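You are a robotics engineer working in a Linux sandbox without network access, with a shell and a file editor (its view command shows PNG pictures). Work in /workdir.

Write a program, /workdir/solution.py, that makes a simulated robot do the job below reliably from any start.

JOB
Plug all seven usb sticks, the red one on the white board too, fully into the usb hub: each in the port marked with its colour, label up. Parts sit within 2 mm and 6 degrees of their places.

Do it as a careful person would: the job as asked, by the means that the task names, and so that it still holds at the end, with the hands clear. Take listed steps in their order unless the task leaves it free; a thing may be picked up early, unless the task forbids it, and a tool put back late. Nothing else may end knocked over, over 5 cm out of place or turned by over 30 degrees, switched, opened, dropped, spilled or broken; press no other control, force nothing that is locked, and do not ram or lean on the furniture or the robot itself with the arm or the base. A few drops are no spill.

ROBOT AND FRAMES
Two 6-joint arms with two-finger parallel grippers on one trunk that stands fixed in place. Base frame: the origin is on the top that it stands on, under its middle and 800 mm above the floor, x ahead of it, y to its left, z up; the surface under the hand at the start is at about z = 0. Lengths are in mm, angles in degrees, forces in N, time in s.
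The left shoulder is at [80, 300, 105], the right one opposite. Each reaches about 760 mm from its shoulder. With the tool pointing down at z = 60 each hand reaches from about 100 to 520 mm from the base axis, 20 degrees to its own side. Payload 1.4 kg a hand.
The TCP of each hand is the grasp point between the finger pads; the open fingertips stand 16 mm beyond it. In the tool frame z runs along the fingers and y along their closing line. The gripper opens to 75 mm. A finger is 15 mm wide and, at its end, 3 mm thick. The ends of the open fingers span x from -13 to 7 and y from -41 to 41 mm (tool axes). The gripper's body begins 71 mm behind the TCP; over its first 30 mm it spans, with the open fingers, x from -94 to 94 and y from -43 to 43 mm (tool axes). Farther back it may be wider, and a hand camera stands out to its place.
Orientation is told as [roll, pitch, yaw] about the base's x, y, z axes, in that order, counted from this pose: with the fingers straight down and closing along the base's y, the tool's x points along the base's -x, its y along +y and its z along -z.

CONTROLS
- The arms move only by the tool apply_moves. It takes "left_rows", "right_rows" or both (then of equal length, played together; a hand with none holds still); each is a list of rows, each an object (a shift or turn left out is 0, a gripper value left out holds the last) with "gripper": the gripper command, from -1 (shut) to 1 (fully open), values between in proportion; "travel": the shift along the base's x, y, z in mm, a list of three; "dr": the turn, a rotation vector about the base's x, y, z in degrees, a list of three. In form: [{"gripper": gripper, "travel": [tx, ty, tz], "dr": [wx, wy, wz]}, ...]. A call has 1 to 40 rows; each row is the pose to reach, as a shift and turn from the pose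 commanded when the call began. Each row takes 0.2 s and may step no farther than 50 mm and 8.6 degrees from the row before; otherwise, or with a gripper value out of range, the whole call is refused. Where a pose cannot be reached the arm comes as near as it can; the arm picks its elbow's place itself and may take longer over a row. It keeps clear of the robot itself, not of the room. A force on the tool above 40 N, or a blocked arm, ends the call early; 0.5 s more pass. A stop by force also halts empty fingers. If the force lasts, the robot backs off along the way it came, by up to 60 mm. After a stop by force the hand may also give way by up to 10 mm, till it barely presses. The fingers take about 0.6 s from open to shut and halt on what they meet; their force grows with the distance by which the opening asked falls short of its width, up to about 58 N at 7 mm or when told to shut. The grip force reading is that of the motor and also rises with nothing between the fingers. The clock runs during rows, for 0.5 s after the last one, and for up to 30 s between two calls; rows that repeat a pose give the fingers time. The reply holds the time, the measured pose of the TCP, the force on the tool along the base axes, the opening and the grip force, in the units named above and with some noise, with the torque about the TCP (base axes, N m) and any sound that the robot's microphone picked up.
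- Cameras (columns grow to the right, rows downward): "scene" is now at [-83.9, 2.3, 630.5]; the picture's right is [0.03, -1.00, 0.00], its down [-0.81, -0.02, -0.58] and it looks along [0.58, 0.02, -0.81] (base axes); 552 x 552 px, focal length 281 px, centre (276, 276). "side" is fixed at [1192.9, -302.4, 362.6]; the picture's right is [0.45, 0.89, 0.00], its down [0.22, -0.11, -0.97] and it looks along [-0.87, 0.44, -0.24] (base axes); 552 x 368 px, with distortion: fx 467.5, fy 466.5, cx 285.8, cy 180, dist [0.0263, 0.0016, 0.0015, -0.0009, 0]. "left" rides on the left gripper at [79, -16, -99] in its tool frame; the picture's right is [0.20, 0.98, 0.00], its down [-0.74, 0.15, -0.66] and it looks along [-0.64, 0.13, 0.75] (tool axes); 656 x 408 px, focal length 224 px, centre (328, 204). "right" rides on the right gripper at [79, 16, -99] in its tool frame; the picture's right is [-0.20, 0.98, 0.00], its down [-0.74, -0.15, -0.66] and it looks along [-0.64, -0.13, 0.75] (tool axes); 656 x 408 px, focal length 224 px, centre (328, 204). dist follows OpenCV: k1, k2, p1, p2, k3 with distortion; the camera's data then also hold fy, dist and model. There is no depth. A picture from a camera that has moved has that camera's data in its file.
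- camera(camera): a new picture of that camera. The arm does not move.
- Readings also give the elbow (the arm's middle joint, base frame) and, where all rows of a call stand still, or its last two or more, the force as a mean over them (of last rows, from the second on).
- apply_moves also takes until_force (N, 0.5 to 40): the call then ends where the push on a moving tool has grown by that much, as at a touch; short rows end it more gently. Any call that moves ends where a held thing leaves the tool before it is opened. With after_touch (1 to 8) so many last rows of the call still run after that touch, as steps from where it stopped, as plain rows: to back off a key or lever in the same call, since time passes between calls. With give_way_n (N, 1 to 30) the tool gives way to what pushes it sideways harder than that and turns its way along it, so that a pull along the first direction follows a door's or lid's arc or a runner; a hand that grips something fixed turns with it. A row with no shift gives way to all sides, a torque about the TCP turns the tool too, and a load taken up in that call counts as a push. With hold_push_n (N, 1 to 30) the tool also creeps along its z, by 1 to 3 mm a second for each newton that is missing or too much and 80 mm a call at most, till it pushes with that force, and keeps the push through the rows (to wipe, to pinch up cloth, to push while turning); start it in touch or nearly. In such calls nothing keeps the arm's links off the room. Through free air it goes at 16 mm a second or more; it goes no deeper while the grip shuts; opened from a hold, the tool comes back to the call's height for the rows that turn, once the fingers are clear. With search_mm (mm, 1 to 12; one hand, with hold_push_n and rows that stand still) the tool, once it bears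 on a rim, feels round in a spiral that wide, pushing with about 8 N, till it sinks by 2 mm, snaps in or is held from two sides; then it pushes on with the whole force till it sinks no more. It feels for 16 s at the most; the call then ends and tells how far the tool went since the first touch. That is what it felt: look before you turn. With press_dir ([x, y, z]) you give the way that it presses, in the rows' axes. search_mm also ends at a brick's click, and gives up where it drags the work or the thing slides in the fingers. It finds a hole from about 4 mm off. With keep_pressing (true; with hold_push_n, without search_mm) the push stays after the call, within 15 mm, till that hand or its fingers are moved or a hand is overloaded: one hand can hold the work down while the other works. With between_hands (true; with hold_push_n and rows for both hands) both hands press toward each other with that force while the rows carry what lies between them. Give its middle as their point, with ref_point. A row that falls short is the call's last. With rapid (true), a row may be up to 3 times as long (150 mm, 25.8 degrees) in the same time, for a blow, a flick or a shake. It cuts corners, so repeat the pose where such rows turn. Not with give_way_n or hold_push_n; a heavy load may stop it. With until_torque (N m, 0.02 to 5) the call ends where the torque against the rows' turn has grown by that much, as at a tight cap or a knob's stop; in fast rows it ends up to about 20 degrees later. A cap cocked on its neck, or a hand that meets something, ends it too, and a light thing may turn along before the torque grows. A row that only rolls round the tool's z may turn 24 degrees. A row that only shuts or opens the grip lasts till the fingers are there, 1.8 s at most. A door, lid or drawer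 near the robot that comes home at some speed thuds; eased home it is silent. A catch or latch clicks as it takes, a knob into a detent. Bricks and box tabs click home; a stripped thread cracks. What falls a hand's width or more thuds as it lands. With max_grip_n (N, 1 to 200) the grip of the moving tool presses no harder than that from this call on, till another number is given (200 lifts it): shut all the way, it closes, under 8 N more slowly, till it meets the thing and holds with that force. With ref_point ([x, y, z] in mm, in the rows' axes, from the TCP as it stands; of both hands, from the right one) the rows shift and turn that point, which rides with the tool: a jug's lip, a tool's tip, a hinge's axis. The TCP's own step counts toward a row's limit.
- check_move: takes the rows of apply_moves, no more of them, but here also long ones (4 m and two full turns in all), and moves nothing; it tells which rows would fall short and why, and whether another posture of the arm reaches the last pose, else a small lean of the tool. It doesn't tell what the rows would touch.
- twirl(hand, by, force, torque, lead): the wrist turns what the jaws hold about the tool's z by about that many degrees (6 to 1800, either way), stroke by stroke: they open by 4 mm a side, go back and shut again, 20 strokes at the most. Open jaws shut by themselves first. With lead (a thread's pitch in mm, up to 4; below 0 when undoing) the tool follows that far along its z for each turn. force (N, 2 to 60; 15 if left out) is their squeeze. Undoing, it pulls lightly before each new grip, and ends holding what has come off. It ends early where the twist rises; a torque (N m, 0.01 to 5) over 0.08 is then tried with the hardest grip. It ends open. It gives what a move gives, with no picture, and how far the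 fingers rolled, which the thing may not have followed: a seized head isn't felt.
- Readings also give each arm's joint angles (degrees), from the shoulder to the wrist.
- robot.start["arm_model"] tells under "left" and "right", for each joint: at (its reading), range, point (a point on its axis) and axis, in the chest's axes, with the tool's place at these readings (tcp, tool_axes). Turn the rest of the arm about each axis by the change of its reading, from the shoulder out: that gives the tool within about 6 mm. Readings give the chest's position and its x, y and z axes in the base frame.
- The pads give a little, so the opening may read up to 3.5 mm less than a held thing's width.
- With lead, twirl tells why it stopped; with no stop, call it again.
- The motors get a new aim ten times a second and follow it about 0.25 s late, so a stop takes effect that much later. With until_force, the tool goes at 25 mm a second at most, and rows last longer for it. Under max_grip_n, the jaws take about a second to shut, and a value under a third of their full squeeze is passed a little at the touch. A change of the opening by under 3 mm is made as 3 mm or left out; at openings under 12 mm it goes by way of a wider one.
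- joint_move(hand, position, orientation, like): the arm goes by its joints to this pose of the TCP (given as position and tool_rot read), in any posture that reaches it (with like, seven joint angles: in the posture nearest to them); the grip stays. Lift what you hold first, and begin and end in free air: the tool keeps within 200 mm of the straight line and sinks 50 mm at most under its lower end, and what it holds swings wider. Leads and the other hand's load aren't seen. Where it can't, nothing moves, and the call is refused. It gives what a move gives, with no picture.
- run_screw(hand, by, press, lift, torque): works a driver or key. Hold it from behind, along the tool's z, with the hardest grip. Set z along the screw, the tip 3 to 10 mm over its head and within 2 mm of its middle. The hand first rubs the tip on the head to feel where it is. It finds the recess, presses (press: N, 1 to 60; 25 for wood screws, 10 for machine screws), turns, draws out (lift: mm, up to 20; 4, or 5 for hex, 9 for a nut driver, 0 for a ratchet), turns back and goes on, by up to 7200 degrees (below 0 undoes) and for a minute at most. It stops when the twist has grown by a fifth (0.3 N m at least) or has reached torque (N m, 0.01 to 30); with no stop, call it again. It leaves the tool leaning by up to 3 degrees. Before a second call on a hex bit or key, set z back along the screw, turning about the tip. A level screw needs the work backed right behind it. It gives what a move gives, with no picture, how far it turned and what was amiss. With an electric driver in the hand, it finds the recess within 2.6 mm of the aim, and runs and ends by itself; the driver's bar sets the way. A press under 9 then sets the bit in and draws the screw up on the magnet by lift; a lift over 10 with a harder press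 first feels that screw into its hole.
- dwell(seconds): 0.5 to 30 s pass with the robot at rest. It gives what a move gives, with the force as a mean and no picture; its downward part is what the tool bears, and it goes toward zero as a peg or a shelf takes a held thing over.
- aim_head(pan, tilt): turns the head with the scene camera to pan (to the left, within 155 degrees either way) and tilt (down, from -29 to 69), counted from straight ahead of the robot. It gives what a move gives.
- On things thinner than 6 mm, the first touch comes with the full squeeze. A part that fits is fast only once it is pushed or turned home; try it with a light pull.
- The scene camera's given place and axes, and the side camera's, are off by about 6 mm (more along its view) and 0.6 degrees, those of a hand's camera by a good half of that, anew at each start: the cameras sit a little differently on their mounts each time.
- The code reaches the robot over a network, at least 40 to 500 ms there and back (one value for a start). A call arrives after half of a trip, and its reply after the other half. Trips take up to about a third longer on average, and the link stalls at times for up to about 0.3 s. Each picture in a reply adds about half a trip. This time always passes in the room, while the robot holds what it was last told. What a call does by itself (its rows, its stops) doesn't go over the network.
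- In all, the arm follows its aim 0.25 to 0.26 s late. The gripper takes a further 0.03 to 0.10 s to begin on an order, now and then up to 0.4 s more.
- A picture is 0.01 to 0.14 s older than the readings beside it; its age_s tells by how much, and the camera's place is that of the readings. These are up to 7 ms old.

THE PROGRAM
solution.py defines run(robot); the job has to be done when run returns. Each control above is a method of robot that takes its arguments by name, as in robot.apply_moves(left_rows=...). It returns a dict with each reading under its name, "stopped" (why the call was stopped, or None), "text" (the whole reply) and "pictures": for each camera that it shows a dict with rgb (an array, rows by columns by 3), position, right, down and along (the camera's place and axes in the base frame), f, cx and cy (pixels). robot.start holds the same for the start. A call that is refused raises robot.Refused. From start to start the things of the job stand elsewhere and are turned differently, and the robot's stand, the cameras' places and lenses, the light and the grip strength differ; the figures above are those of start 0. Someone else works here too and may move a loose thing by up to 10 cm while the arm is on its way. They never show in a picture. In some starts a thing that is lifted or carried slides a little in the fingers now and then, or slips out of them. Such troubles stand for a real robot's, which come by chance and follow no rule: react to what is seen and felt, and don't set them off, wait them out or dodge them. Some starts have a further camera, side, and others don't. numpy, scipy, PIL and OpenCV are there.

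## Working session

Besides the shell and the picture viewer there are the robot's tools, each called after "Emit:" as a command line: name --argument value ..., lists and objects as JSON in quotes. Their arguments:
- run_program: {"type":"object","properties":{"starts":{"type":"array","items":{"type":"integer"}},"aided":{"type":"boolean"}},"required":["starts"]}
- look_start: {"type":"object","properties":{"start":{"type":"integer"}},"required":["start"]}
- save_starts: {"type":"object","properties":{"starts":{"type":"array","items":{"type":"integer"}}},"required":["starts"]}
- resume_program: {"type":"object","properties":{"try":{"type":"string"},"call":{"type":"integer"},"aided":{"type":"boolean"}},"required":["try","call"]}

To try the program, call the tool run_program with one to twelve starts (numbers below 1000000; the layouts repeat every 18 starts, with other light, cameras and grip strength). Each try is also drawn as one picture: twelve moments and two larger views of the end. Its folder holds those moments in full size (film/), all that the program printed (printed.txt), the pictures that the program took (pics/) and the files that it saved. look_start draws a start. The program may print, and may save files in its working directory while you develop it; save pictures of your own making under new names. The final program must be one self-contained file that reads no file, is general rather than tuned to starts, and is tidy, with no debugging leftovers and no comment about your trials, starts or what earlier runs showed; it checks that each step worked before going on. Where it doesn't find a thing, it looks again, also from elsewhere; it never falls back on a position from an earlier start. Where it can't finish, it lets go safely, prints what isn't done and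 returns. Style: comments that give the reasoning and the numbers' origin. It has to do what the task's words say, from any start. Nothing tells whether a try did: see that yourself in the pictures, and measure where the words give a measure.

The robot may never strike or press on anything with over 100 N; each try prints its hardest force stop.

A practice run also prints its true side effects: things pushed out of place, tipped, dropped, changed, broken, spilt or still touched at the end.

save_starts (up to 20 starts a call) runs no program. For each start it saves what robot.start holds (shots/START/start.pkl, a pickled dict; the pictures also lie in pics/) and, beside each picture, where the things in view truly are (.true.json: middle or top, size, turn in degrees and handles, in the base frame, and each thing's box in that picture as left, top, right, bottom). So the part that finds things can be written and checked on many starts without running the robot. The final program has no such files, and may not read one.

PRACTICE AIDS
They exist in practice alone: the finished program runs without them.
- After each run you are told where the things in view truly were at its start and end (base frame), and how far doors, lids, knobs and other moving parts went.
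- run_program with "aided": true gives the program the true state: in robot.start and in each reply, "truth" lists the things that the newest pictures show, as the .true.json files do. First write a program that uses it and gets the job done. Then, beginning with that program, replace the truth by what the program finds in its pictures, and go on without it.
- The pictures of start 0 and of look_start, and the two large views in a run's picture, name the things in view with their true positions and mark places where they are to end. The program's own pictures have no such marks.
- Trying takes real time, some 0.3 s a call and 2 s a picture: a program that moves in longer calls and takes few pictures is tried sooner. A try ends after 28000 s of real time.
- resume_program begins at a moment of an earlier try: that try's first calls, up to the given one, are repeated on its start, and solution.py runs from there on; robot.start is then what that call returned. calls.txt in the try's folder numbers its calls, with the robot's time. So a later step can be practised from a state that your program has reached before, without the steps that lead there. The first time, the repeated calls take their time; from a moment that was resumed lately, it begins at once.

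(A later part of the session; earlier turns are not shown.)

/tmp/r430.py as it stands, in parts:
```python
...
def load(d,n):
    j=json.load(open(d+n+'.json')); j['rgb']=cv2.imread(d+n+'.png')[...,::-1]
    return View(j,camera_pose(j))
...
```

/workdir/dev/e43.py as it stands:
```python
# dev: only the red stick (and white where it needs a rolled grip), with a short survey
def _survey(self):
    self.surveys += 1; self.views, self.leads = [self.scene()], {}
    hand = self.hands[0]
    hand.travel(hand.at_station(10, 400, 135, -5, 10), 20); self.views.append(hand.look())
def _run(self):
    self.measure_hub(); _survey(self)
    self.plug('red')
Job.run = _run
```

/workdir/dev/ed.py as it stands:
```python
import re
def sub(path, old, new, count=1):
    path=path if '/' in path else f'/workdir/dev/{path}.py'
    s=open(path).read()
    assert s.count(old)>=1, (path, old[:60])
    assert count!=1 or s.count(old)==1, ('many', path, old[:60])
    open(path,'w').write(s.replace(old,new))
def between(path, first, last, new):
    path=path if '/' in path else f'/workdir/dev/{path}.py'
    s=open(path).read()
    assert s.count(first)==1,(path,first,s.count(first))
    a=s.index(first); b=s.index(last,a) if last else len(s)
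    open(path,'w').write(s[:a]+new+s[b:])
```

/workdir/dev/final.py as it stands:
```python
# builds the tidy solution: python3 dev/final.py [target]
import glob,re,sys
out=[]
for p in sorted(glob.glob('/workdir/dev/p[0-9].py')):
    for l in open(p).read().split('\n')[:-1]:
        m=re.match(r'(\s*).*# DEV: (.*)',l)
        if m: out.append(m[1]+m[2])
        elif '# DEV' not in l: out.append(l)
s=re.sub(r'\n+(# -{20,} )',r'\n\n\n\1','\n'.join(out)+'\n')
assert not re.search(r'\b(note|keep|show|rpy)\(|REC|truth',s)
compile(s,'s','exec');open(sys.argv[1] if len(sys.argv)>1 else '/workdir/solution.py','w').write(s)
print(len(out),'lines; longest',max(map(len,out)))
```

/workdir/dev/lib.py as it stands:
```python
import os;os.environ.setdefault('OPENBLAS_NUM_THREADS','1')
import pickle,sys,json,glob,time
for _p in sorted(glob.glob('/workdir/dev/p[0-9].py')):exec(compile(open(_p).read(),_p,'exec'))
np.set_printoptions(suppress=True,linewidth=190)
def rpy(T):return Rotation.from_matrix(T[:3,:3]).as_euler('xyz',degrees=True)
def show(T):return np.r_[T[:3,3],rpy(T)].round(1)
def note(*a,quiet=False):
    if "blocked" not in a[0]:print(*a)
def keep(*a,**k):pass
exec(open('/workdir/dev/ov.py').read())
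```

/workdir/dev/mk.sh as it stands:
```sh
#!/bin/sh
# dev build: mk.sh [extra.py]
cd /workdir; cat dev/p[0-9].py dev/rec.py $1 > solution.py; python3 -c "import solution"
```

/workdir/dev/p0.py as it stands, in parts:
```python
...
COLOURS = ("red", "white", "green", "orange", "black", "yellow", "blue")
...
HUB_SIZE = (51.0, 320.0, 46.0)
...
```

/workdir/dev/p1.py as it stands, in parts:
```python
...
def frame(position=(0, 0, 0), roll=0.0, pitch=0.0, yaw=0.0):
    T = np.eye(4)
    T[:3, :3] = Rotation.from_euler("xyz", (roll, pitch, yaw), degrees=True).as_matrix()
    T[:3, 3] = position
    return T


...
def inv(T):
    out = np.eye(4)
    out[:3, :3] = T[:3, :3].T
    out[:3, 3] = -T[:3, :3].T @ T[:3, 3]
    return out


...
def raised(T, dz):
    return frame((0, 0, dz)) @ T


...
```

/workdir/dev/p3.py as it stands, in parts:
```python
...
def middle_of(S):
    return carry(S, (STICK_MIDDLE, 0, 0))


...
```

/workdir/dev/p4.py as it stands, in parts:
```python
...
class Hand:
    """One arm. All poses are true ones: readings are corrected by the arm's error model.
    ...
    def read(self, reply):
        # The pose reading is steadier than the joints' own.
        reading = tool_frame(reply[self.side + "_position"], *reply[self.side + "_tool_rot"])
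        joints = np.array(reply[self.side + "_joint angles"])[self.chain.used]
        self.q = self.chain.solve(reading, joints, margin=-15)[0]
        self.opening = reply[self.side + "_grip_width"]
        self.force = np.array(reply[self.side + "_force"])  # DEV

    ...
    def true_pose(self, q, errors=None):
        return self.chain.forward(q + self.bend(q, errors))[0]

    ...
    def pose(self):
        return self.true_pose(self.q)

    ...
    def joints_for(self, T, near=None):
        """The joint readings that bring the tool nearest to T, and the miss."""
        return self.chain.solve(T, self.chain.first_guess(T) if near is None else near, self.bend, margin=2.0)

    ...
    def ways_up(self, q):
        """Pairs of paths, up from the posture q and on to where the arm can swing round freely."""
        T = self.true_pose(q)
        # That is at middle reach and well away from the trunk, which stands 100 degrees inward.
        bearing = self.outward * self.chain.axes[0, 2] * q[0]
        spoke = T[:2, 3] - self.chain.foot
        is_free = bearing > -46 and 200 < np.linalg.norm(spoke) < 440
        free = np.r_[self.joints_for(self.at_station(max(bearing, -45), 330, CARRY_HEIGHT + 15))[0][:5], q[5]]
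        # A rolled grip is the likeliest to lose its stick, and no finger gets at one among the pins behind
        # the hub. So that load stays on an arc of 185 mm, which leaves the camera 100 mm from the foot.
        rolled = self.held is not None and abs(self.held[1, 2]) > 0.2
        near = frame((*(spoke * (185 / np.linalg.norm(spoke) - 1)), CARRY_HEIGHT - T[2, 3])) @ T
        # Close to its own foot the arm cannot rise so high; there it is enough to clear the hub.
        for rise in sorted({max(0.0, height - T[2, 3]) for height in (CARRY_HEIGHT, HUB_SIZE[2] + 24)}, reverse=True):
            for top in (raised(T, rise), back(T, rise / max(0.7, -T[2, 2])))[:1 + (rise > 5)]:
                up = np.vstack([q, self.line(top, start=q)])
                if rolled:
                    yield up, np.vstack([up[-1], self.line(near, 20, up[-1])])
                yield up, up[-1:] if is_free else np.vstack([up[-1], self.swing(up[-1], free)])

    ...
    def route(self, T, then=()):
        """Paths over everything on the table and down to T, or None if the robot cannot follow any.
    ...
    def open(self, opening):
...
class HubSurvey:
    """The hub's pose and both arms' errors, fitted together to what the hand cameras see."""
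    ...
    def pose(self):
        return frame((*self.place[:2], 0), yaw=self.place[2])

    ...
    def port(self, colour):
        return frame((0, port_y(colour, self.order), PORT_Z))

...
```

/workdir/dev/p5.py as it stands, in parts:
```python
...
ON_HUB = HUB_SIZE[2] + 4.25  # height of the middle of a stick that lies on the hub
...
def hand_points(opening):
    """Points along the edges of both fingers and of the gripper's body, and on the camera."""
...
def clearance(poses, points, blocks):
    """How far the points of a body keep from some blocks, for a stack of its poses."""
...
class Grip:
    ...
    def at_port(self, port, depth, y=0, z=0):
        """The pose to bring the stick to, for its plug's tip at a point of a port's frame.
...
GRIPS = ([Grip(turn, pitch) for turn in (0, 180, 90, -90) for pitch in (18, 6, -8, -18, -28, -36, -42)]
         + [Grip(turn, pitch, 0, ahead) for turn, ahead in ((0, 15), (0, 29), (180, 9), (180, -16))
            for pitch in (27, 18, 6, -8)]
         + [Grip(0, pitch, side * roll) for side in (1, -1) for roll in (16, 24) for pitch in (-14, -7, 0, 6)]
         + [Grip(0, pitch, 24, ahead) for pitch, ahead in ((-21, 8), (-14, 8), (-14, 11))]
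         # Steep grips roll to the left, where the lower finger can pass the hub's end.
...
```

```bash
cd /workdir; cat > /tmp/arc.py <<'E'
exec(open('/workdir/dev/lib.py').read())
class R: start=pickle.load(open('/workdir/shots/1/start.pkl','rb'))
hands=[Hand(R,s) for s in ('left','right')]; hands[0].partner,hands[1].partner=hands[::-1]
Hand.reaches=lambda self,p: np.ones(len(p),bool)
h=hands[0]
G={g.name:g for g in GRIPS}
for (fx,fy),colour,name,y in (((210,180),'red',(0,6,-33.5,-1),-135),((210,180),'red',(0,0,-38.5,-1),-105),((210,180),'white',(0,-14,24),-135),((210,130),'red',(0,-14,24),-135),((210,130),'red',(0,-7,16),-45),((160,80),'red',(0,-21,24,8),-45),((160,80),'red',(0,-14,24,11),15)):
    hub=HubSurvey(hands,frame((fx,fy,0)),list(COLOURS)); g=G[name]
    block=hub.pose @ frame((HUB_SIZE[0] / 2, 0, 0)), (HUB_SIZE[0] / 2, HUB_SIZE[1] / 2, HUB_SIZE[2]), 0
    yaw=45 if g.roll<0 else -45
    S=hub.pose@frame((0,y-10*np.sign(yaw),ON_HUB),yaw=yaw)@frame((27,0,0))
    h.aim=h.joints_for(raised(S@g.pose,15))[0]; h.held=inv(g.pose); h.known_way=None
    T=raised(g.at_port(hub.pose@hub.port(colour),-7),40)@g.pose
    over,down=h.route(T); P=h.true_pose(np.vstack([over,down]))
    print((fx,fy),colour,name,len(over),len(down))
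    print('  stick',np.array([middle_of(p@h.held) for p in P])[::2].round().astype(int).tolist())
    print('  hubroom',clearance(P,hand_points(20),[block]).round().astype(int)[::2].tolist())
    print('  camr',np.linalg.norm((P@h.mount)[:,:2,3]-h.chain.foot,axis=1).round().astype(int)[::2].tolist())
    print('  maxstep',np.abs(np.diff(over,axis=0)).max(0).round())
E
python3 /tmp/arc.py
```

```text
(210, 180) red (0, 6, -33.5, -1) 36 2
  stick [[218, 43, 65], [218, 43, 85], [200, 78, 85], [182, 113, 85], [164, 147, 85], [174, 161, 86], [184, 175, 87], [194, 190, 89], [204, 206, 91], [214, 223, 92], [224, 241, 94], [234, 261, 94], [243, 283, 93], [250, 307, 91], [255, 332, 86], [257, 345, 83], [224, 335, 83], [192, 326, 83], [175, 321, 83]]
  hubroom [11, 29, 38, 51, 64, 57, 50, 46, 42, 39, 38, 39, 38, 35, 30, 30, 27, 41, 49]
  camr [290, 290, 253, 216, 180, 170, 158, 144, 128, 112, 99, 94, 100, 117, 141, 155, 127, 97, 84]
  maxstep [4. 6. 4. 5. 2. 6.]
(210, 180) red (0, 0, -38.5, -1) 37 2
  stick [[218, 73, 65], [218, 73, 86], [200, 105, 86], [181, 136, 86], [175, 159, 87], [182, 173, 88], [188, 186, 88], [195, 199, 87], [202, 213, 88], [210, 227, 90], [218, 243, 92], [227, 260, 93], [236, 278, 93], [245, 299, 92], [252, 321, 89], [258, 345, 85], [241, 340, 84], [208, 331, 84], [176, 321, 83], [175, 321, 65]]
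  hubroom [10, 28, 38, 52, 56, 52, 48, 44, 41, 39, 38, 38, 38, 37, 33, 29, 27, 32, 51, 35]
  camr [264, 264, 230, 197, 176, 166, 153, 138, 122, 106, 93, 86, 89, 104, 126, 152, 138, 108, 81, 89]
  maxstep [3. 6. 4. 6. 2. 6.]
(210, 180) white (0, -14, 24) 22 2
  stick [[218, 47, 65], [218, 47, 82], [199, 80, 82], [179, 114, 82], [183, 142, 82], [210, 167, 82], [231, 196, 82], [247, 229, 82], [253, 246, 82], [221, 257, 82], [190, 267, 82], [174, 272, 82]]
  hubroom [13, 29, 39, 49, 47, 32, 27, 27, 27, 28, 42, 54]
  camr [210, 210, 174, 139, 123, 125, 127, 128, 129, 105, 86, 80]
  maxstep [5. 4. 4. 4. 0. 3.]
(210, 130) red (0, -14, 24) 25 2
  stick [[218, -3, 65], [218, -3, 82], [203, 29, 82], [187, 61, 82], [172, 93, 82], [156, 125, 82], [188, 146, 82], [214, 173, 82], [236, 205, 82], [250, 240, 82], [235, 245, 82], [205, 257, 82], [174, 268, 82], [174, 268, 63]]
  hubroom [13, 29, 36, 44, 54, 65, 46, 30, 27, 27, 27, 33, 54, 44]
  camr [259, 259, 226, 193, 161, 131, 131, 132, 133, 133, 121, 99, 84, 84]
  maxstep [5. 4. 5. 4. 0. 3.]
(210, 130) red (0, -7, 16) 20 2
  stick [[218, 87, 65], [218, 87, 81], [200, 113, 81], [182, 139, 81], [208, 163, 81], [230, 191, 81], [246, 223, 81], [252, 240, 81], [221, 251, 81], [190, 262, 81], [174, 268, 81]]
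  hubroom [15, 30, 37, 46, 35, 29, 28, 28, 29, 44, 56]
  camr [175, 175, 146, 117, 121, 126, 131, 133, 107, 85, 77]
  maxstep [5. 4. 3. 4. 0. 2.]
(160, 80) red (0, -21, 24, 8) 21 2
  stick [[168, 37, 65], [168, 37, 82], [155, 71, 82], [142, 106, 82], [139, 128, 82], [145, 135, 82], [151, 141, 81], [158, 146, 81], [162, 149, 81], [145, 178, 80], [127, 207, 79], [126, 208, 65]]
  hubroom [11, 27, 32, 40, 41, 36, 32, 29, 27, 31, 41, 33]
  camr [212, 212, 179, 147, 144, 169, 195, 221, 234, 202, 171, 177]
  maxstep [3. 5. 4. 4. 1. 5.]
(160, 80) red (0, -14, 24, 11) 19 2
  stick [[168, 97, 65], [168, 97, 82], [156, 121, 82], [151, 137, 82], [153, 142, 82], [156, 146, 82], [161, 149, 82], [164, 150, 82], [145, 179, 81], [127, 208, 81], [126, 208, 65]]
  hubroom [11, 27, 31, 33, 31, 29, 28, 27, 30, 41, 30]
  camr [164, 164, 141, 141, 167, 194, 221, 235, 203, 172, 175]
  maxstep [3. 4. 4. 4. 2. 5.]
```

```bash
cd /workdir; python3 - <<'E'
import sys; sys.path.insert(0,'dev')
from ed import *
sub('p4','arc of 185 mm, which leaves','arc of 200 mm, which leaves')
sub('p4','(185 / np.linalg','(200 / np.linalg')
E
python3 /tmp/arc.py | grep camr | head -2; sh dev/mk.sh dev/e43.py
```

```text
  camr [290, 290, 257, 225, 193, 185, 173, 159, 144, 129, 117, 110, 111, 123, 142, 167, 154, 126, 97, 84]
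  camr [264, 264, 228, 194, 184, 172, 158, 142, 126, 112, 103, 102, 111, 128, 151, 164, 136, 107, 81, 89]
```

Emit:
run_program --starts '[523,524,536,542,509,515]'

```text
start 523: the program ran to its end; ended at 258 s after 185 calls; force stops 0; side effects: none; picture: runs/040_start523/film.png
truly, at the start (base frame, mm): usb stick middle [605.0, 405.0, 17.0], turned -91.0 degrees; usb stick middle [387.0, 324.0, 4.0], turned 91.0 degrees; usb stick middle [257.0, -89.0, 4.0], turned 80.0 degrees; usb stick middle [313.0, -28.0, 4.0], turned 69.0 degrees; usb stick middle [277.0, -186.0, 4.0], turned -177.0 degrees; usb stick middle [411.0, 19.0, 4.0], turned -180.0 degrees; usb stick middle [367.0, -160.0, 4.0], turned 84.0 degrees; camera target plate middle [456.0, 332.0, 14.0], turned -93.0 degrees; bench scale middle [375.0, -350.0, 9.0], turned -90.0 degrees; crimp pin middle [354.0, 344.0, 3.0], turned -59.0 degrees; copier power key middle [540.0, -316.0, 46.0], slid to -0.0 (shut 0.0, open 2.0); copier copy key middle [540.0, -360.0, 46.0], slid to -0.0 (shut 0.0, open 2.0); dowel pin middle [366.0, 141.0, 29.0], turned -90.0 degrees; bench scale tare button middle [289.0, -405.0, 19.0], slid to -0.0 (shut 0.0, open 2.0); dowel pin middle [314.0, 141.0, 29.0], turned -90.0 degrees; pin stand middle [340.0, 115.0, 9.0], turned -90.0 degrees
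truly, at the end (base frame, mm): usb stick middle [193.0, 318.0, 23.0], turned 180.0 degrees; usb stick middle [387.0, 324.0, 4.0], turned 91.0 degrees; usb stick middle [257.0, -89.0, 4.0], turned 80.0 degrees; usb stick middle [313.0, -28.0, 4.0], turned 69.0 degrees; usb stick middle [277.0, -186.0, 4.0], turned -177.0 degrees; usb stick middle [411.0, 19.0, 4.0], turned -180.0 degrees; usb stick middle [367.0, -160.0, 4.0], turned 84.0 degrees; bench scale middle [375.0, -350.0, 9.0], turned -90.0 degrees; crimp pin middle [354.0, 344.0, 3.0], turned -59.0 degrees; camera target plate middle [456.0, 332.0, 14.0], turned -93.0 degrees; copier check key middle [540.0, -400.0, 46.0], slid to -0.0 (shut 0.0, open 2.0); steel parts dish middle [340.0, -540.0, 21.0], turned -90.0 degrees; copier erase key middle [540.0, -440.0, 46.0], slid to -0.0 (shut 0.0, open 2.0); red test lead middle [345.0, 544.0, 3.0]; copier copy key middle [540.0, -360.0, 46.0], slid to -0.0 (shut 0.0, open 2.0); copier power key middle [540.0, -316.0, 46.0], slid to -0.0 (shut 0.0, open 2.0)
truly, parts that move: copier power key slides from 0 (shut) to 2 (open) mm: -0 at the start, -0 to -0 on the way, -0 at the end; copier copy key slides from 0 (shut) to 2 (open) mm: -0 at the start, -0 to -0 on the way, -0 at the end; bench scale tare button slides from 0 (shut) to 2 (open) mm: -0 at the start, -0 to -0 on the way, -0 at the end; copier check key slides from 0 (shut) to 2 (open) mm: -0 at the start, -0 to -0 on the way, -0 at the end; copier erase key slides from 0 (shut) to 2 (open) mm: -0 at the start, -0 to -0 on the way, -0 at the end; pendant reverse key slides from 0 (shut) to 2 (open) mm: -0 at the start, -0 to -0 on the way, -0 at the end; pendant stop key slides from 0 (shut) to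 2 (open) mm: -0 at the start, -0 to -0 on the way, -0 at the end; pendant minus key slides from 0 (shut) to 2 (open) mm: -0 at the start, -0 to -0 on the way, -0 at the end
Not plugged in: white, green, orange, black, yellow, blue
{'re': 12.1}
real 356 cpu 49 sim 258 loud 0

start 524: the program ran to its end; ended at 366 s after 219 calls; force stops 0; side effects: none; picture: runs/040_start524/film.png
truly, at the start (base frame, mm): usb stick middle [621.0, 393.0, 17.0], turned -89.0 degrees; usb stick middle [317.0, 23.0, 4.0], turned -10.0 degrees; usb stick middle [81.0, -123.0, 4.0], turned 73.0 degrees; usb stick middle [159.0, -11.0, 4.0], turned 115.0 degrees; usb stick middle [137.0, -240.0, 4.0], turned 170.0 degrees; usb stick middle [420.0, -91.0, 4.0], turned 120.0 degrees; usb stick middle [424.0, 24.0, 4.0], turned -175.0 degrees; bench scale middle [375.0, -350.0, 9.0], turned -90.0 degrees; camera target plate middle [474.0, 314.0, 14.0], turned -91.0 degrees; crimp pin middle [354.0, 344.0, 3.0], turned -59.0 degrees; copier power key middle [540.0, -316.0, 46.0], slid to -0.0 (shut 0.0, open 2.0); copier copy key middle [540.0, -360.0, 46.0], slid to -0.0 (shut 0.0, open 2.0); dowel pin middle [366.0, 141.0, 29.0], turned -90.0 degrees; bench scale tare button middle [289.0, -405.0, 19.0], slid to -0.0 (shut 0.0, open 2.0); dowel pin middle [314.0, 141.0, 29.0], turned -90.0 degrees; pin stand middle [340.0, 115.0, 9.0], turned -90.0 degrees
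truly, at the end (base frame, mm): usb stick middle [193.0, 319.0, 23.0], turned 178.0 degrees; usb stick middle [317.0, 23.0, 4.0], turned -10.0 degrees; usb stick middle [81.0, -123.0, 4.0], turned 73.0 degrees; usb stick middle [159.0, -11.0, 4.0], turned 115.0 degrees; usb stick middle [137.0, -240.0, 4.0], turned 170.0 degrees; usb stick middle [420.0, -91.0, 4.0], turned 120.0 degrees; usb stick middle [424.0, 24.0, 4.0], turned -175.0 degrees; bench scale middle [375.0, -350.0, 9.0], turned -90.0 degrees; bench scale tare button middle [289.0, -405.0, 19.0], slid to -0.0 (shut 0.0, open 2.0); crimp pin middle [354.0, 344.0, 3.0], turned -59.0 degrees; copier check key middle [540.0, -400.0, 46.0], slid to -0.0 (shut 0.0, open 2.0); red test lead middle [345.0, 544.0, 3.0]; copier erase key middle [540.0, -440.0, 46.0], slid to -0.0 (shut 0.0, open 2.0); copier copy key middle [540.0, -360.0, 46.0], slid to -0.0 (shut 0.0, open 2.0); steel parts dish middle [340.0, -540.0, 21.0], turned -90.0 degrees; camera target plate middle [474.0, 314.0, 14.0], turned -91.0 degrees
truly, parts that move: copier power key slides from 0 (shut) to 2 (open) mm: -0 at the start, -0 to -0 on the way, -0 at the end; copier copy key slides from 0 (shut) to 2 (open) mm: -0 at the start, -0 to -0 on the way, -0 at the end; bench scale tare button slides from 0 (shut) to 2 (open) mm: -0 at the start, -0 to -0 on the way, -0 at the end; copier check key slides from 0 (shut) to 2 (open) mm: -0 at the start, -0 to -0 on the way, -0 at the end; pendant reverse key slides from 0 (shut) to 2 (open) mm: -0 at the start, -0 to -0 on the way, -0 at the end; pendant minus key slides from 0 (shut) to 2 (open) mm: -0 at the start, -0 to -0 on the way, -0 at the end; pendant stop key slides from 0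 (shut) to 2 (open) mm: -0 at the start, -0 to -0 on the way, -0 at the end; pendant power key slides from 0 (shut) to 2 (open) mm: -0 at the start, -0 to -0 on the way, -0 at the end
40 !! red left (-90, -28, 0) 122 it is no longer under the hand
The red stick needs another go: it is no longer under the hand
87 red in 10.4 left
93 red in 10.2 left
Not plugged in: white, green, orange, black, yellow, blue
{'re': 12.4}
real 443 cpu 55 sim 366 loud 3

start 536: the program ran to its end; ended at 302 s after 184 calls; force stops 0; side effects: none; picture: runs/040_start536/film.png
truly, at the start (base frame, mm): usb stick middle [647.0, 389.0, 17.0], turned -91.0 degrees; usb stick middle [181.0, -177.0, 4.0], turned 43.0 degrees; usb stick middle [433.0, -155.0, 4.0], turned -98.0 degrees; usb stick middle [171.0, -86.0, 4.0], turned 70.0 degrees; usb stick middle [386.0, 258.0, 4.0], turned 25.0 degrees; usb stick middle [430.0, -12.0, 4.0], turned -19.0 degrees; usb stick middle [322.0, -92.0, 4.0], turned -123.0 degrees; bench scale middle [375.0, -350.0, 9.0], turned -90.0 degrees; crimp pin middle [354.0, 344.0, 3.0], turned -59.0 degrees; camera target plate middle [498.0, 316.0, 14.0], turned -93.0 degrees; copier power key middle [540.0, -316.0, 46.0], slid to -0.0 (shut 0.0, open 2.0); copier copy key middle [540.0, -360.0, 46.0], slid to -0.0 (shut 0.0, open 2.0); dowel pin middle [366.0, 141.0, 29.0], turned -90.0 degrees; bench scale tare button middle [289.0, -405.0, 19.0], slid to -0.0 (shut 0.0, open 2.0); copier check key middle [540.0, -400.0, 46.0], slid to -0.0 (shut 0.0, open 2.0); dowel pin middle [314.0, 141.0, 29.0], turned -90.0 degrees
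truly, at the end (base frame, mm): usb stick middle [193.0, 319.0, 23.0], turned 179.0 degrees; usb stick middle [181.0, -177.0, 4.0], turned 43.0 degrees; usb stick middle [433.0, -155.0, 4.0], turned -98.0 degrees; usb stick middle [171.0, -86.0, 4.0], turned 70.0 degrees; usb stick middle [386.0, 258.0, 4.0], turned 25.0 degrees; usb stick middle [430.0, -12.0, 4.0], turned -19.0 degrees; usb stick middle [322.0, -92.0, 4.0], turned -123.0 degrees; bench scale middle [375.0, -350.0, 9.0], turned -90.0 degrees; crimp pin middle [354.0, 344.0, 3.0], turned -59.0 degrees; bench scale tare button middle [289.0, -405.0, 19.0], slid to -0.0 (shut 0.0, open 2.0); copier check key middle [540.0, -400.0, 46.0], slid to -0.0 (shut 0.0, open 2.0); red test lead middle [345.0, 544.0, 3.0]; copier erase key middle [540.0, -440.0, 46.0], slid to -0.0 (shut 0.0, open 2.0); copier copy key middle [540.0, -360.0, 46.0], slid to -0.0 (shut 0.0, open 2.0); steel parts dish middle [340.0, -540.0, 21.0], turned -90.0 degrees; copier power key middle [540.0, -316.0, 46.0], slid to -0.0 (shut 0.0, open 2.0)
truly, parts that move: copier power key slides from 0 (shut) to 2 (open) mm: -0 at the start, -0 to -0 on the way, -0 at the end; copier copy key slides from 0 (shut) to 2 (open) mm: -0 at the start, -0 to -0 on the way, -0 at the end; bench scale tare button slides from 0 (shut) to 2 (open) mm: -0 at the start, -0 to -0 on the way, -0 at the end; copier check key slides from 0 (shut) to 2 (open) mm: -0 at the start, -0 to -0 on the way, -0 at the end; copier erase key slides from 0 (shut) to 2 (open) mm: -0 at the start, -0 to -0 on the way, -0 at the end; pendant reverse key slides from 0 (shut) to 2 (open) mm: -0 at the start, -0 to -0 on the way, -0 at the end; pendant stop key slides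 from 0 (shut) to 2 (open) mm: -0 at the start, -0 to -0 on the way, -0 at the end; pendant minus key slides from 0 (shut) to 2 (open) mm: -0 at the start, -0 to -0 on the way, -0 at the end
Not plugged in: white, green, orange, black, yellow, blue
{'re': 12.7}
real 395 cpu 50 sim 302 loud 0

start 542: the program ran to its end; ended at 304 s after 177 calls; force stops 0; side effects: none; picture: runs/040_start542/film.png
truly, at the start (base frame, mm): usb stick middle [621.0, 393.0, 17.0], turned -89.0 degrees; usb stick middle [317.0, 23.0, 4.0], turned -10.0 degrees; usb stick middle [81.0, -123.0, 4.0], turned 73.0 degrees; usb stick middle [159.0, -11.0, 4.0], turned 115.0 degrees; usb stick middle [137.0, -240.0, 4.0], turned 170.0 degrees; usb stick middle [420.0, -91.0, 4.0], turned 120.0 degrees; usb stick middle [424.0, 24.0, 4.0], turned -175.0 degrees; bench scale middle [375.0, -350.0, 9.0], turned -90.0 degrees; camera target plate middle [474.0, 314.0, 14.0], turned -91.0 degrees; crimp pin middle [354.0, 344.0, 3.0], turned -59.0 degrees; copier power key middle [540.0, -316.0, 46.0], slid to -0.0 (shut 0.0, open 2.0); copier copy key middle [540.0, -360.0, 46.0], slid to -0.0 (shut 0.0, open 2.0); dowel pin middle [366.0, 141.0, 29.0], turned -90.0 degrees; bench scale tare button middle [289.0, -405.0, 19.0], slid to -0.0 (shut 0.0, open 2.0); copier check key middle [540.0, -400.0, 46.0], slid to -0.0 (shut 0.0, open 2.0); dowel pin middle [314.0, 141.0, 29.0], turned -90.0 degrees
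truly, at the end (base frame, mm): usb stick middle [193.0, 318.0, 23.0], turned 180.0 degrees; usb stick middle [317.0, 23.0, 4.0], turned -10.0 degrees; usb stick middle [81.0, -123.0, 4.0], turned 73.0 degrees; usb stick middle [159.0, -11.0, 4.0], turned 115.0 degrees; usb stick middle [137.0, -240.0, 4.0], turned 170.0 degrees; usb stick middle [420.0, -91.0, 4.0], turned 120.0 degrees; usb stick middle [424.0, 24.0, 4.0], turned -175.0 degrees; bench scale middle [375.0, -350.0, 9.0], turned -90.0 degrees; crimp pin middle [354.0, 344.0, 3.0], turned -59.0 degrees; bench scale tare button middle [289.0, -405.0, 19.0], slid to -0.0 (shut 0.0, open 2.0); red test lead middle [345.0, 544.0, 3.0]; copier check key middle [540.0, -400.0, 46.0], slid to -0.0 (shut 0.0, open 2.0); copier copy key middle [540.0, -360.0, 46.0], slid to -0.0 (shut 0.0, open 2.0); copier erase key middle [540.0, -440.0, 46.0], slid to -0.0 (shut 0.0, open 2.0); steel parts dish middle [340.0, -540.0, 21.0], turned -90.0 degrees; camera target plate middle [474.0, 314.0, 14.0], turned -91.0 degrees
truly, parts that move: copier power key slides from 0 (shut) to 2 (open) mm: -0 at the start, -0 to -0 on the way, -0 at the end; copier copy key slides from 0 (shut) to 2 (open) mm: -0 at the start, -0 to -0 on the way, -0 at the end; bench scale tare button slides from 0 (shut) to 2 (open) mm: -0 at the start, -0 to -0 on the way, -0 at the end; copier check key slides from 0 (shut) to 2 (open) mm: -0 at the start, -0 to -0 on the way, -0 at the end; copier erase key slides from 0 (shut) to 2 (open) mm: -0 at the start, -0 to -0 on the way, -0 at the end; pendant reverse key slides from 0 (shut) to 2 (open) mm: -0 at the start, -0 to -0 on the way, -0 at the end; pendant minus key slides from 0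 (shut) to 2 (open) mm: -0 at the start, -0 to -0 on the way, -0 at the end; pendant stop key slides from 0 (shut) to 2 (open) mm: -0 at the start, -0 to -0 on the way, -0 at the end
Not plugged in: white, green, orange, black, yellow, blue
{'re': 12.2}
real 376 cpu 48 sim 304 loud 0

start 509: the program ran to its end; ended at 266 s after 152 calls; force stops 0; side effects: none; picture: runs/040_start509/film.png
truly, at the start (base frame, mm): usb stick middle [605.0, 336.0, 17.0], turned -93.0 degrees; usb stick middle [329.0, 208.0, 4.0], turned -76.0 degrees; usb stick middle [84.0, -63.0, 4.0], turned 130.0 degrees; usb stick middle [406.0, -80.0, 4.0], turned -85.0 degrees; usb stick middle [435.0, 145.0, 4.0], turned 175.0 degrees; usb stick middle [119.0, -163.0, 4.0], turned -54.0 degrees; usb stick middle [336.0, -198.0, 4.0], turned 142.0 degrees; camera target plate middle [453.0, 268.0, 14.0], turned -95.0 degrees; crimp pin middle [354.0, 294.0, 3.0], turned -59.0 degrees; bench scale middle [375.0, -400.0, 9.0], turned -90.0 degrees; copier power key middle [540.0, -366.0, 46.0], slid to -0.0 (shut 0.0, open 2.0); bench scale tare button middle [289.0, -455.0, 19.0], slid to -0.0 (shut 0.0, open 2.0); dowel pin middle [366.0, 91.0, 29.0], turned -90.0 degrees; red test lead middle [345.0, 494.0, 3.0]; dowel pin middle [314.0, 91.0, 29.0], turned -90.0 degrees; stick copier middle [580.0, -430.0, 23.0], turned -90.0 degrees
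truly, at the end (base frame, mm): usb stick middle [193.0, 267.0, 23.0], turned -179.0 degrees; usb stick middle [329.0, 208.0, 4.0], turned -76.0 degrees; usb stick middle [84.0, -63.0, 4.0], turned 130.0 degrees; usb stick middle [406.0, -80.0, 4.0], turned -85.0 degrees; usb stick middle [435.0, 145.0, 4.0], turned 175.0 degrees; usb stick middle [119.0, -163.0, 4.0], turned -54.0 degrees; usb stick middle [336.0, -198.0, 4.0], turned 142.0 degrees; bench scale tare button middle [289.0, -455.0, 19.0], slid to -0.0 (shut 0.0, open 2.0); bench scale middle [375.0, -400.0, 9.0], turned -90.0 degrees; crimp pin middle [354.0, 294.0, 3.0], turned -59.0 degrees; red test lead middle [345.0, 494.0, 3.0]; camera target plate middle [453.0, 268.0, 14.0], turned -95.0 degrees; steel parts dish middle [340.0, -590.0, 21.0], turned -90.0 degrees; copier copy key middle [540.0, -410.0, 46.0], slid to -0.0 (shut 0.0, open 2.0); copier check key middle [540.0, -450.0, 46.0], slid to -0.0 (shut 0.0, open 2.0); copier power key middle [540.0, -366.0, 46.0], slid to -0.0 (shut 0.0, open 2.0)
truly, parts that move: copier power key slides from 0 (shut) to 2 (open) mm: -0 at the start, -0 to -0 on the way, -0 at the end; bench scale tare button slides from 0 (shut) to 2 (open) mm: -0 at the start, -0 to -0 on the way, -0 at the end; copier copy key slides from 0 (shut) to 2 (open) mm: -0 at the start, -0 to -0 on the way, -0 at the end; copier erase key slides from 0 (shut) to 2 (open) mm: -0 at the start, -0 to -0 on the way, -0 at the end; copier check key slides from 0 (shut) to 2 (open) mm: -0 at the start, -0 to -0 on the way, -0 at the end; pendant reverse key slides from 0 (shut) to 2 (open) mm: -0 at the start, -0 to -0 on the way, -0 at the end; pendant stop key slides from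 0 (shut) to 2 (open) mm: -0 at the start, -0 to -0 on the way, -0 at the end; pendant minus key slides from 0 (shut) to 2 (open) mm: -0 at the start, -0 to -0 on the way, -0 at the end
Not plugged in: white, green, orange, black, yellow, blue
{'re': 11.9}
real 348 cpu 46 sim 266 loud 0

start 515: the program ran to its end; ended at 257 s after 152 calls; force stops 0; side effects: none; picture: runs/040_start515/film.png
truly, at the start (base frame, mm): usb stick middle [569.0, 303.0, 17.0], turned -81.0 degrees; usb stick middle [265.0, -77.0, 4.0], turned 22.0 degrees; usb stick middle [185.0, -237.0, 4.0], turned 66.0 degrees; usb stick middle [370.0, -109.0, 4.0], turned 85.0 degrees; usb stick middle [278.0, 125.0, 4.0], turned 9.0 degrees; usb stick middle [380.0, -308.0, 4.0], turned -14.0 degrees; usb stick middle [102.0, -119.0, 4.0], turned -144.0 degrees; camera target plate middle [436.0, 204.0, 14.0], turned -83.0 degrees; white plastic board middle [553.0, 358.0, 6.0], turned -82.0 degrees; bench scale middle [325.0, -450.0, 9.0], turned -90.0 degrees; copier copy key middle [490.0, -460.0, 46.0], slid to -0.0 (shut 0.0, open 2.0); red test lead middle [295.0, 444.0, 3.0]; copier check key middle [490.0, -500.0, 46.0], slid to -0.0 (shut 0.0, open 2.0); pendant reverse key middle [540.0, 117.0, 26.0], slid to -0.0 (shut 0.0, open 2.0); stick copier middle [530.0, -480.0, 23.0], turned -90.0 degrees; pendant power key middle [542.0, 93.0, 26.0], slid to -0.0 (shut 0.0, open 2.0)
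truly, at the end (base frame, mm): usb stick middle [143.0, 217.0, 23.0], turned -179.0 degrees; usb stick middle [265.0, -77.0, 4.0], turned 22.0 degrees; usb stick middle [185.0, -237.0, 4.0], turned 66.0 degrees; usb stick middle [370.0, -109.0, 4.0], turned 85.0 degrees; usb stick middle [278.0, 125.0, 4.0], turned 9.0 degrees; usb stick middle [380.0, -308.0, 4.0], turned -14.0 degrees; usb stick middle [102.0, -119.0, 4.0], turned -144.0 degrees; bench scale middle [325.0, -450.0, 9.0], turned -90.0 degrees; copier power key middle [490.0, -416.0, 46.0], slid to -0.0 (shut 0.0, open 2.0); red test lead middle [295.0, 444.0, 3.0]; copier copy key middle [490.0, -460.0, 46.0], slid to -0.0 (shut 0.0, open 2.0); copier check key middle [490.0, -500.0, 46.0], slid to -0.0 (shut 0.0, open 2.0); copier erase key middle [490.0, -540.0, 46.0], slid to -0.0 (shut 0.0, open 2.0); bench scale tare button middle [239.0, -505.0, 19.0], slid to -0.0 (shut 0.0, open 2.0); stick copier middle [530.0, -480.0, 23.0], turned -90.0 degrees; white plastic board middle [553.0, 358.0, 6.0], turned -82.0 degrees
truly, parts that move: copier copy key slides from 0 (shut) to 2 (open) mm: -0 at the start, -0 to -0 on the way, -0 at the end; copier check key slides from 0 (shut) to 2 (open) mm: -0 at the start, -0 to -0 on the way, -0 at the end; pendant reverse key slides from 0 (shut) to 2 (open) mm: -0 at the start, -0 to -0 on the way, -0 at the end; pendant power key slides from 0 (shut) to 2 (open) mm: -0 at the start, -0 to -0 on the way, -0 at the end; copier power key slides from 0 (shut) to 2 (open) mm: -0 at the start, -0 to -0 on the way, -0 at the end; copier erase key slides from 0 (shut) to 2 (open) mm: -0 at the start, -0 to -0 on the way, -0 at the end; bench scale tare button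 slides from 0 (shut) to 2 (open) mm: -0 at the start, -0 to -0 on the way, -0 at the end; pendant minus key slides from 0 (shut) to 2 (open) mm: -0 at the start, -0 to -0 on the way, -0 at the end
31    cal skipped right -70.0 there is no way for the arm
Not plugged in: white, green, orange, black, yellow, blue
{'re': 12.3}
real 349 cpu 48 sim 257 loud 1
```

```bash
cd /workdir; for s in 523 524 536 542 509 515; do echo == $s; grep -E "arc|\?\?|to red|swept|pushed|!!" runs/040_start$s/notes.txt | cut -c1-290; done
```

```text
== 523
  64   200 red left (0, 3, -33.5, -1) to red
  73   213    arc [[192, 32, 72], [192, 32, 92], [166, 85, 92], [154, 128, 92], [169, 150, 92], [184, 174, 92], [199, 201, 96], [210, 220, 99], [225, 252, 102], [238, 288, 102], [248, 328, 97], [252, 356, 92], [202, 341, 92], [152, 327, 91]] 38
  83   242   swept red [ 3.8 -0.6 -1.7] [ 4.  -1.2 -2.2] [-1.2 -2.  -2.7]
  84   248   pushed red 18.0 [12.2  0.6  0.7] [2.3 1.3 0.9]
== 524
  40   179 !! red left (-90, -28, 0) 122 it is no longer under the hand
  66   256 red left (0, 6, -31, -1) to red
  73   270    arc [[196, 29, 72], [196, 29, 92], [173, 75, 92], [150, 121, 92], [162, 136, 91], [179, 160, 93], [197, 187, 95], [208, 207, 98], [225, 240, 100], [239, 277, 100], [247, 304, 98], [254, 347, 91], [217, 338, 91], [162, 324, 90]] 36
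  83   303   swept red [ 4.5 -0.9 -1.6] [ 4.5 -0.7 -1.6] [-2.8 -1.2 -1.4]
  84   311   pushed red 18.0 [11.3  2.1 -0.1] [-0.7  2.9 -1.1]
 100   354   pushed red 20.0 [12.2  0.3  0.3] [2.1 0.2 0.1]
== 536
  61   230 red left (0, 3, -33.5, -1) to red
  71   249    arc [[199, 28, 72], [199, 28, 92], [175, 75, 92], [151, 122, 92], [167, 144, 92], [177, 160, 92], [192, 185, 94], [208, 214, 98], [224, 246, 101], [234, 270, 101], [246, 308, 99], [254, 350, 92], [216, 340, 92], [160, 325, 91]] 37
  82   283   swept red [ 4.3 -1.  -1.5] [ 3.9 -1.  -1.9] [-3.1 -0.8 -2.1]
  83   290   pushed red 18.0 [14.3  1.8  0. ] [-3.1  3.8  1.2]
== 542
  58   233 red left (0, 6, -33.5, -1) to red
  67   251    arc [[203, 25, 72], [203, 25, 92], [178, 74, 92], [152, 123, 92], [164, 137, 91], [181, 161, 92], [198, 188, 95], [209, 208, 97], [225, 241, 100], [239, 277, 100], [247, 304, 98], [254, 346, 91], [218, 337, 91], [163, 324, 89]] 36
  77   284   swept red [ 4.2 -0.4 -1.5] [ 3.9 -1.1 -2.1] [-1.8 -0.4 -0.8]
  78   292   pushed red 18.0 [12.4  0.7  0.4] [ 1.   3.8 -0.1]
== 509
  59   206 red left (0, 6, 0) to red
  76   248   swept red [ 4.2 -0.4  0.2] [ 4.2 -0.7  0.1] [-2.  -0.6 -1.1]
  77   255   pushed red 18.0 [10.3 -0.4  0.6] [ 0.9  0.3 -1.7]
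== 515
  58   201 red left (0, -14, 16) to red
  66   213    arc [[158, 103, 76], [158, 103, 92], [158, 103, 92], [149, 121, 92], [148, 122, 92], [147, 124, 92], [147, 125, 92], [148, 124, 92], [149, 124, 92], [154, 123, 92], [154, 123, 92], [138, 153, 92], [130, 168, 92], [115, 197, 92]] 20
  75   238   swept red [ 4.7 -0.7 -0.5] [ 4.2 -0.6 -0.7] [-1.7  0.1 -1.3]
  76   245   pushed red 18.0 [11.9  0.6  1. ] [-1.5  0.2  0.1]
```

```bash
cd /workdir; for r in 018 019 022 024 026 029 031 033 034 035 037; do n=$(ls -d runs/${r}_* 2>/dev/null | wc -l); echo "run $r: $n tries"; for d in runs/${r}_*; do f=$d/notes.txt; [ -f $f ] || f=$d/printed.txt; grep -H -E "left the tool|has slipped" $f | cut -c1-170; done; done; python3 dev/final.py; cp solution.py dev/final_d.py; mkdir -p dev/v11; cp dev/p?.py dev/v11/; diff dev/final_c.py solution.py
```

```text
run 018: 1 tries
run 019: 4 tries
runs/019_start11/notes.txt: 320  1104 !! yellow right (180, -8, 0) 33 stopped in row 21 (right hand): the held thing left the tool; the commanded pose is now the measured
run 022: 8 tries
run 024: 6 tries
runs/024_start128/notes.txt: 457  1518 !! red left (0, 6, -42) red the stick has slipped
run 026: 8 tries
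runs/026_start129/notes.txt: 217   671 !! orange left (0, -8, 0) orange stopped in row 5 (left hand): the held thing left the tool; the commanded pose is now the measured
runs/026_start140/notes.txt: 105   327    !! push stopped in row 11 (left hand): the held thing left the tool; the commanded pose is now the measured one
runs/026_start146/notes.txt: 120   367 !! red left (0, 6, -43.5) red stopped in row 7 (left hand): the held thing left the tool; the commanded pose is now the measured on
run 029: 10 tries
runs/029_start182/notes.txt: 127   446 !! red left (0, 6, -33.5, -1) red stopped in row 5 (left hand): the held thing left the tool; the commanded pose is now the measure
run 031: 12 tries
run 033: 12 tries
run 034: 12 tries
run 035: 2 tries
runs/035_start417/printed.txt:The orange stick needs another go: stopped in row 19 (right hand): the held thing left the tool; the commanded pose is now the measured one
run 037: 12 tries
runs/037_start514/printed.txt:The green stick needs another go: stopped in row 4 (left hand): the held thing left the tool; the commanded pose is now the measured one
2132 lines; longest 120
899c899,900
<         is_free = bearing > -46 and 200 < np.linalg.norm(T[:2, 3] - self.chain.foot) < 440
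---
>         spoke = T[:2, 3] - self.chain.foot
>         is_free = bearing > -46 and 200 < np.linalg.norm(spoke) < 440
900a902,905
>         # A rolled grip is the likeliest to lose its stick, and no finger gets at one among the pins behind
>         # the hub. So that load stays on an arc of 200 mm, which leaves the camera 100 mm from the foot.
>         rolled = self.held is not None and abs(self.held[1, 2]) > 0.2
>         near = frame((*(spoke * (200 / np.linalg.norm(spoke) - 1)), CARRY_HEIGHT - T[2, 3])) @ T
904a910,911
>                 if rolled:
>                     yield up, np.vstack([up[-1], self.line(near, 20, up[-1])])
1446a1454,1456
>                     if names[node] == goal and self.grazes(*self.ways[way], poses[node]):
>                         self.doubt(goal, *self.ways[way])
>                         break
1514a1525,1534
>     @staticmethod
>     def grazes(hand, grip, port):
>         """Whether the camera would touch the arm's foot at a port, which leaves the stick askew in it.
> 
>         The robot keeps its readings clear of itself, so it is asked about the true angles as well.
>         """
>         q = hand.joints_for(on_axis(port, PLUG_LENGTH + 2) @ grip.pose)[0]
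>         true = np.clip(q + hand.bend(q), hand.chain.low + 1, hand.chain.high - 1)
>         return hand.route(grip.at_port(port, -7) @ grip.pose, [true]) is None
> 
2065c2085
<         for _ in range(12):
---
>         for _ in range(20):
```

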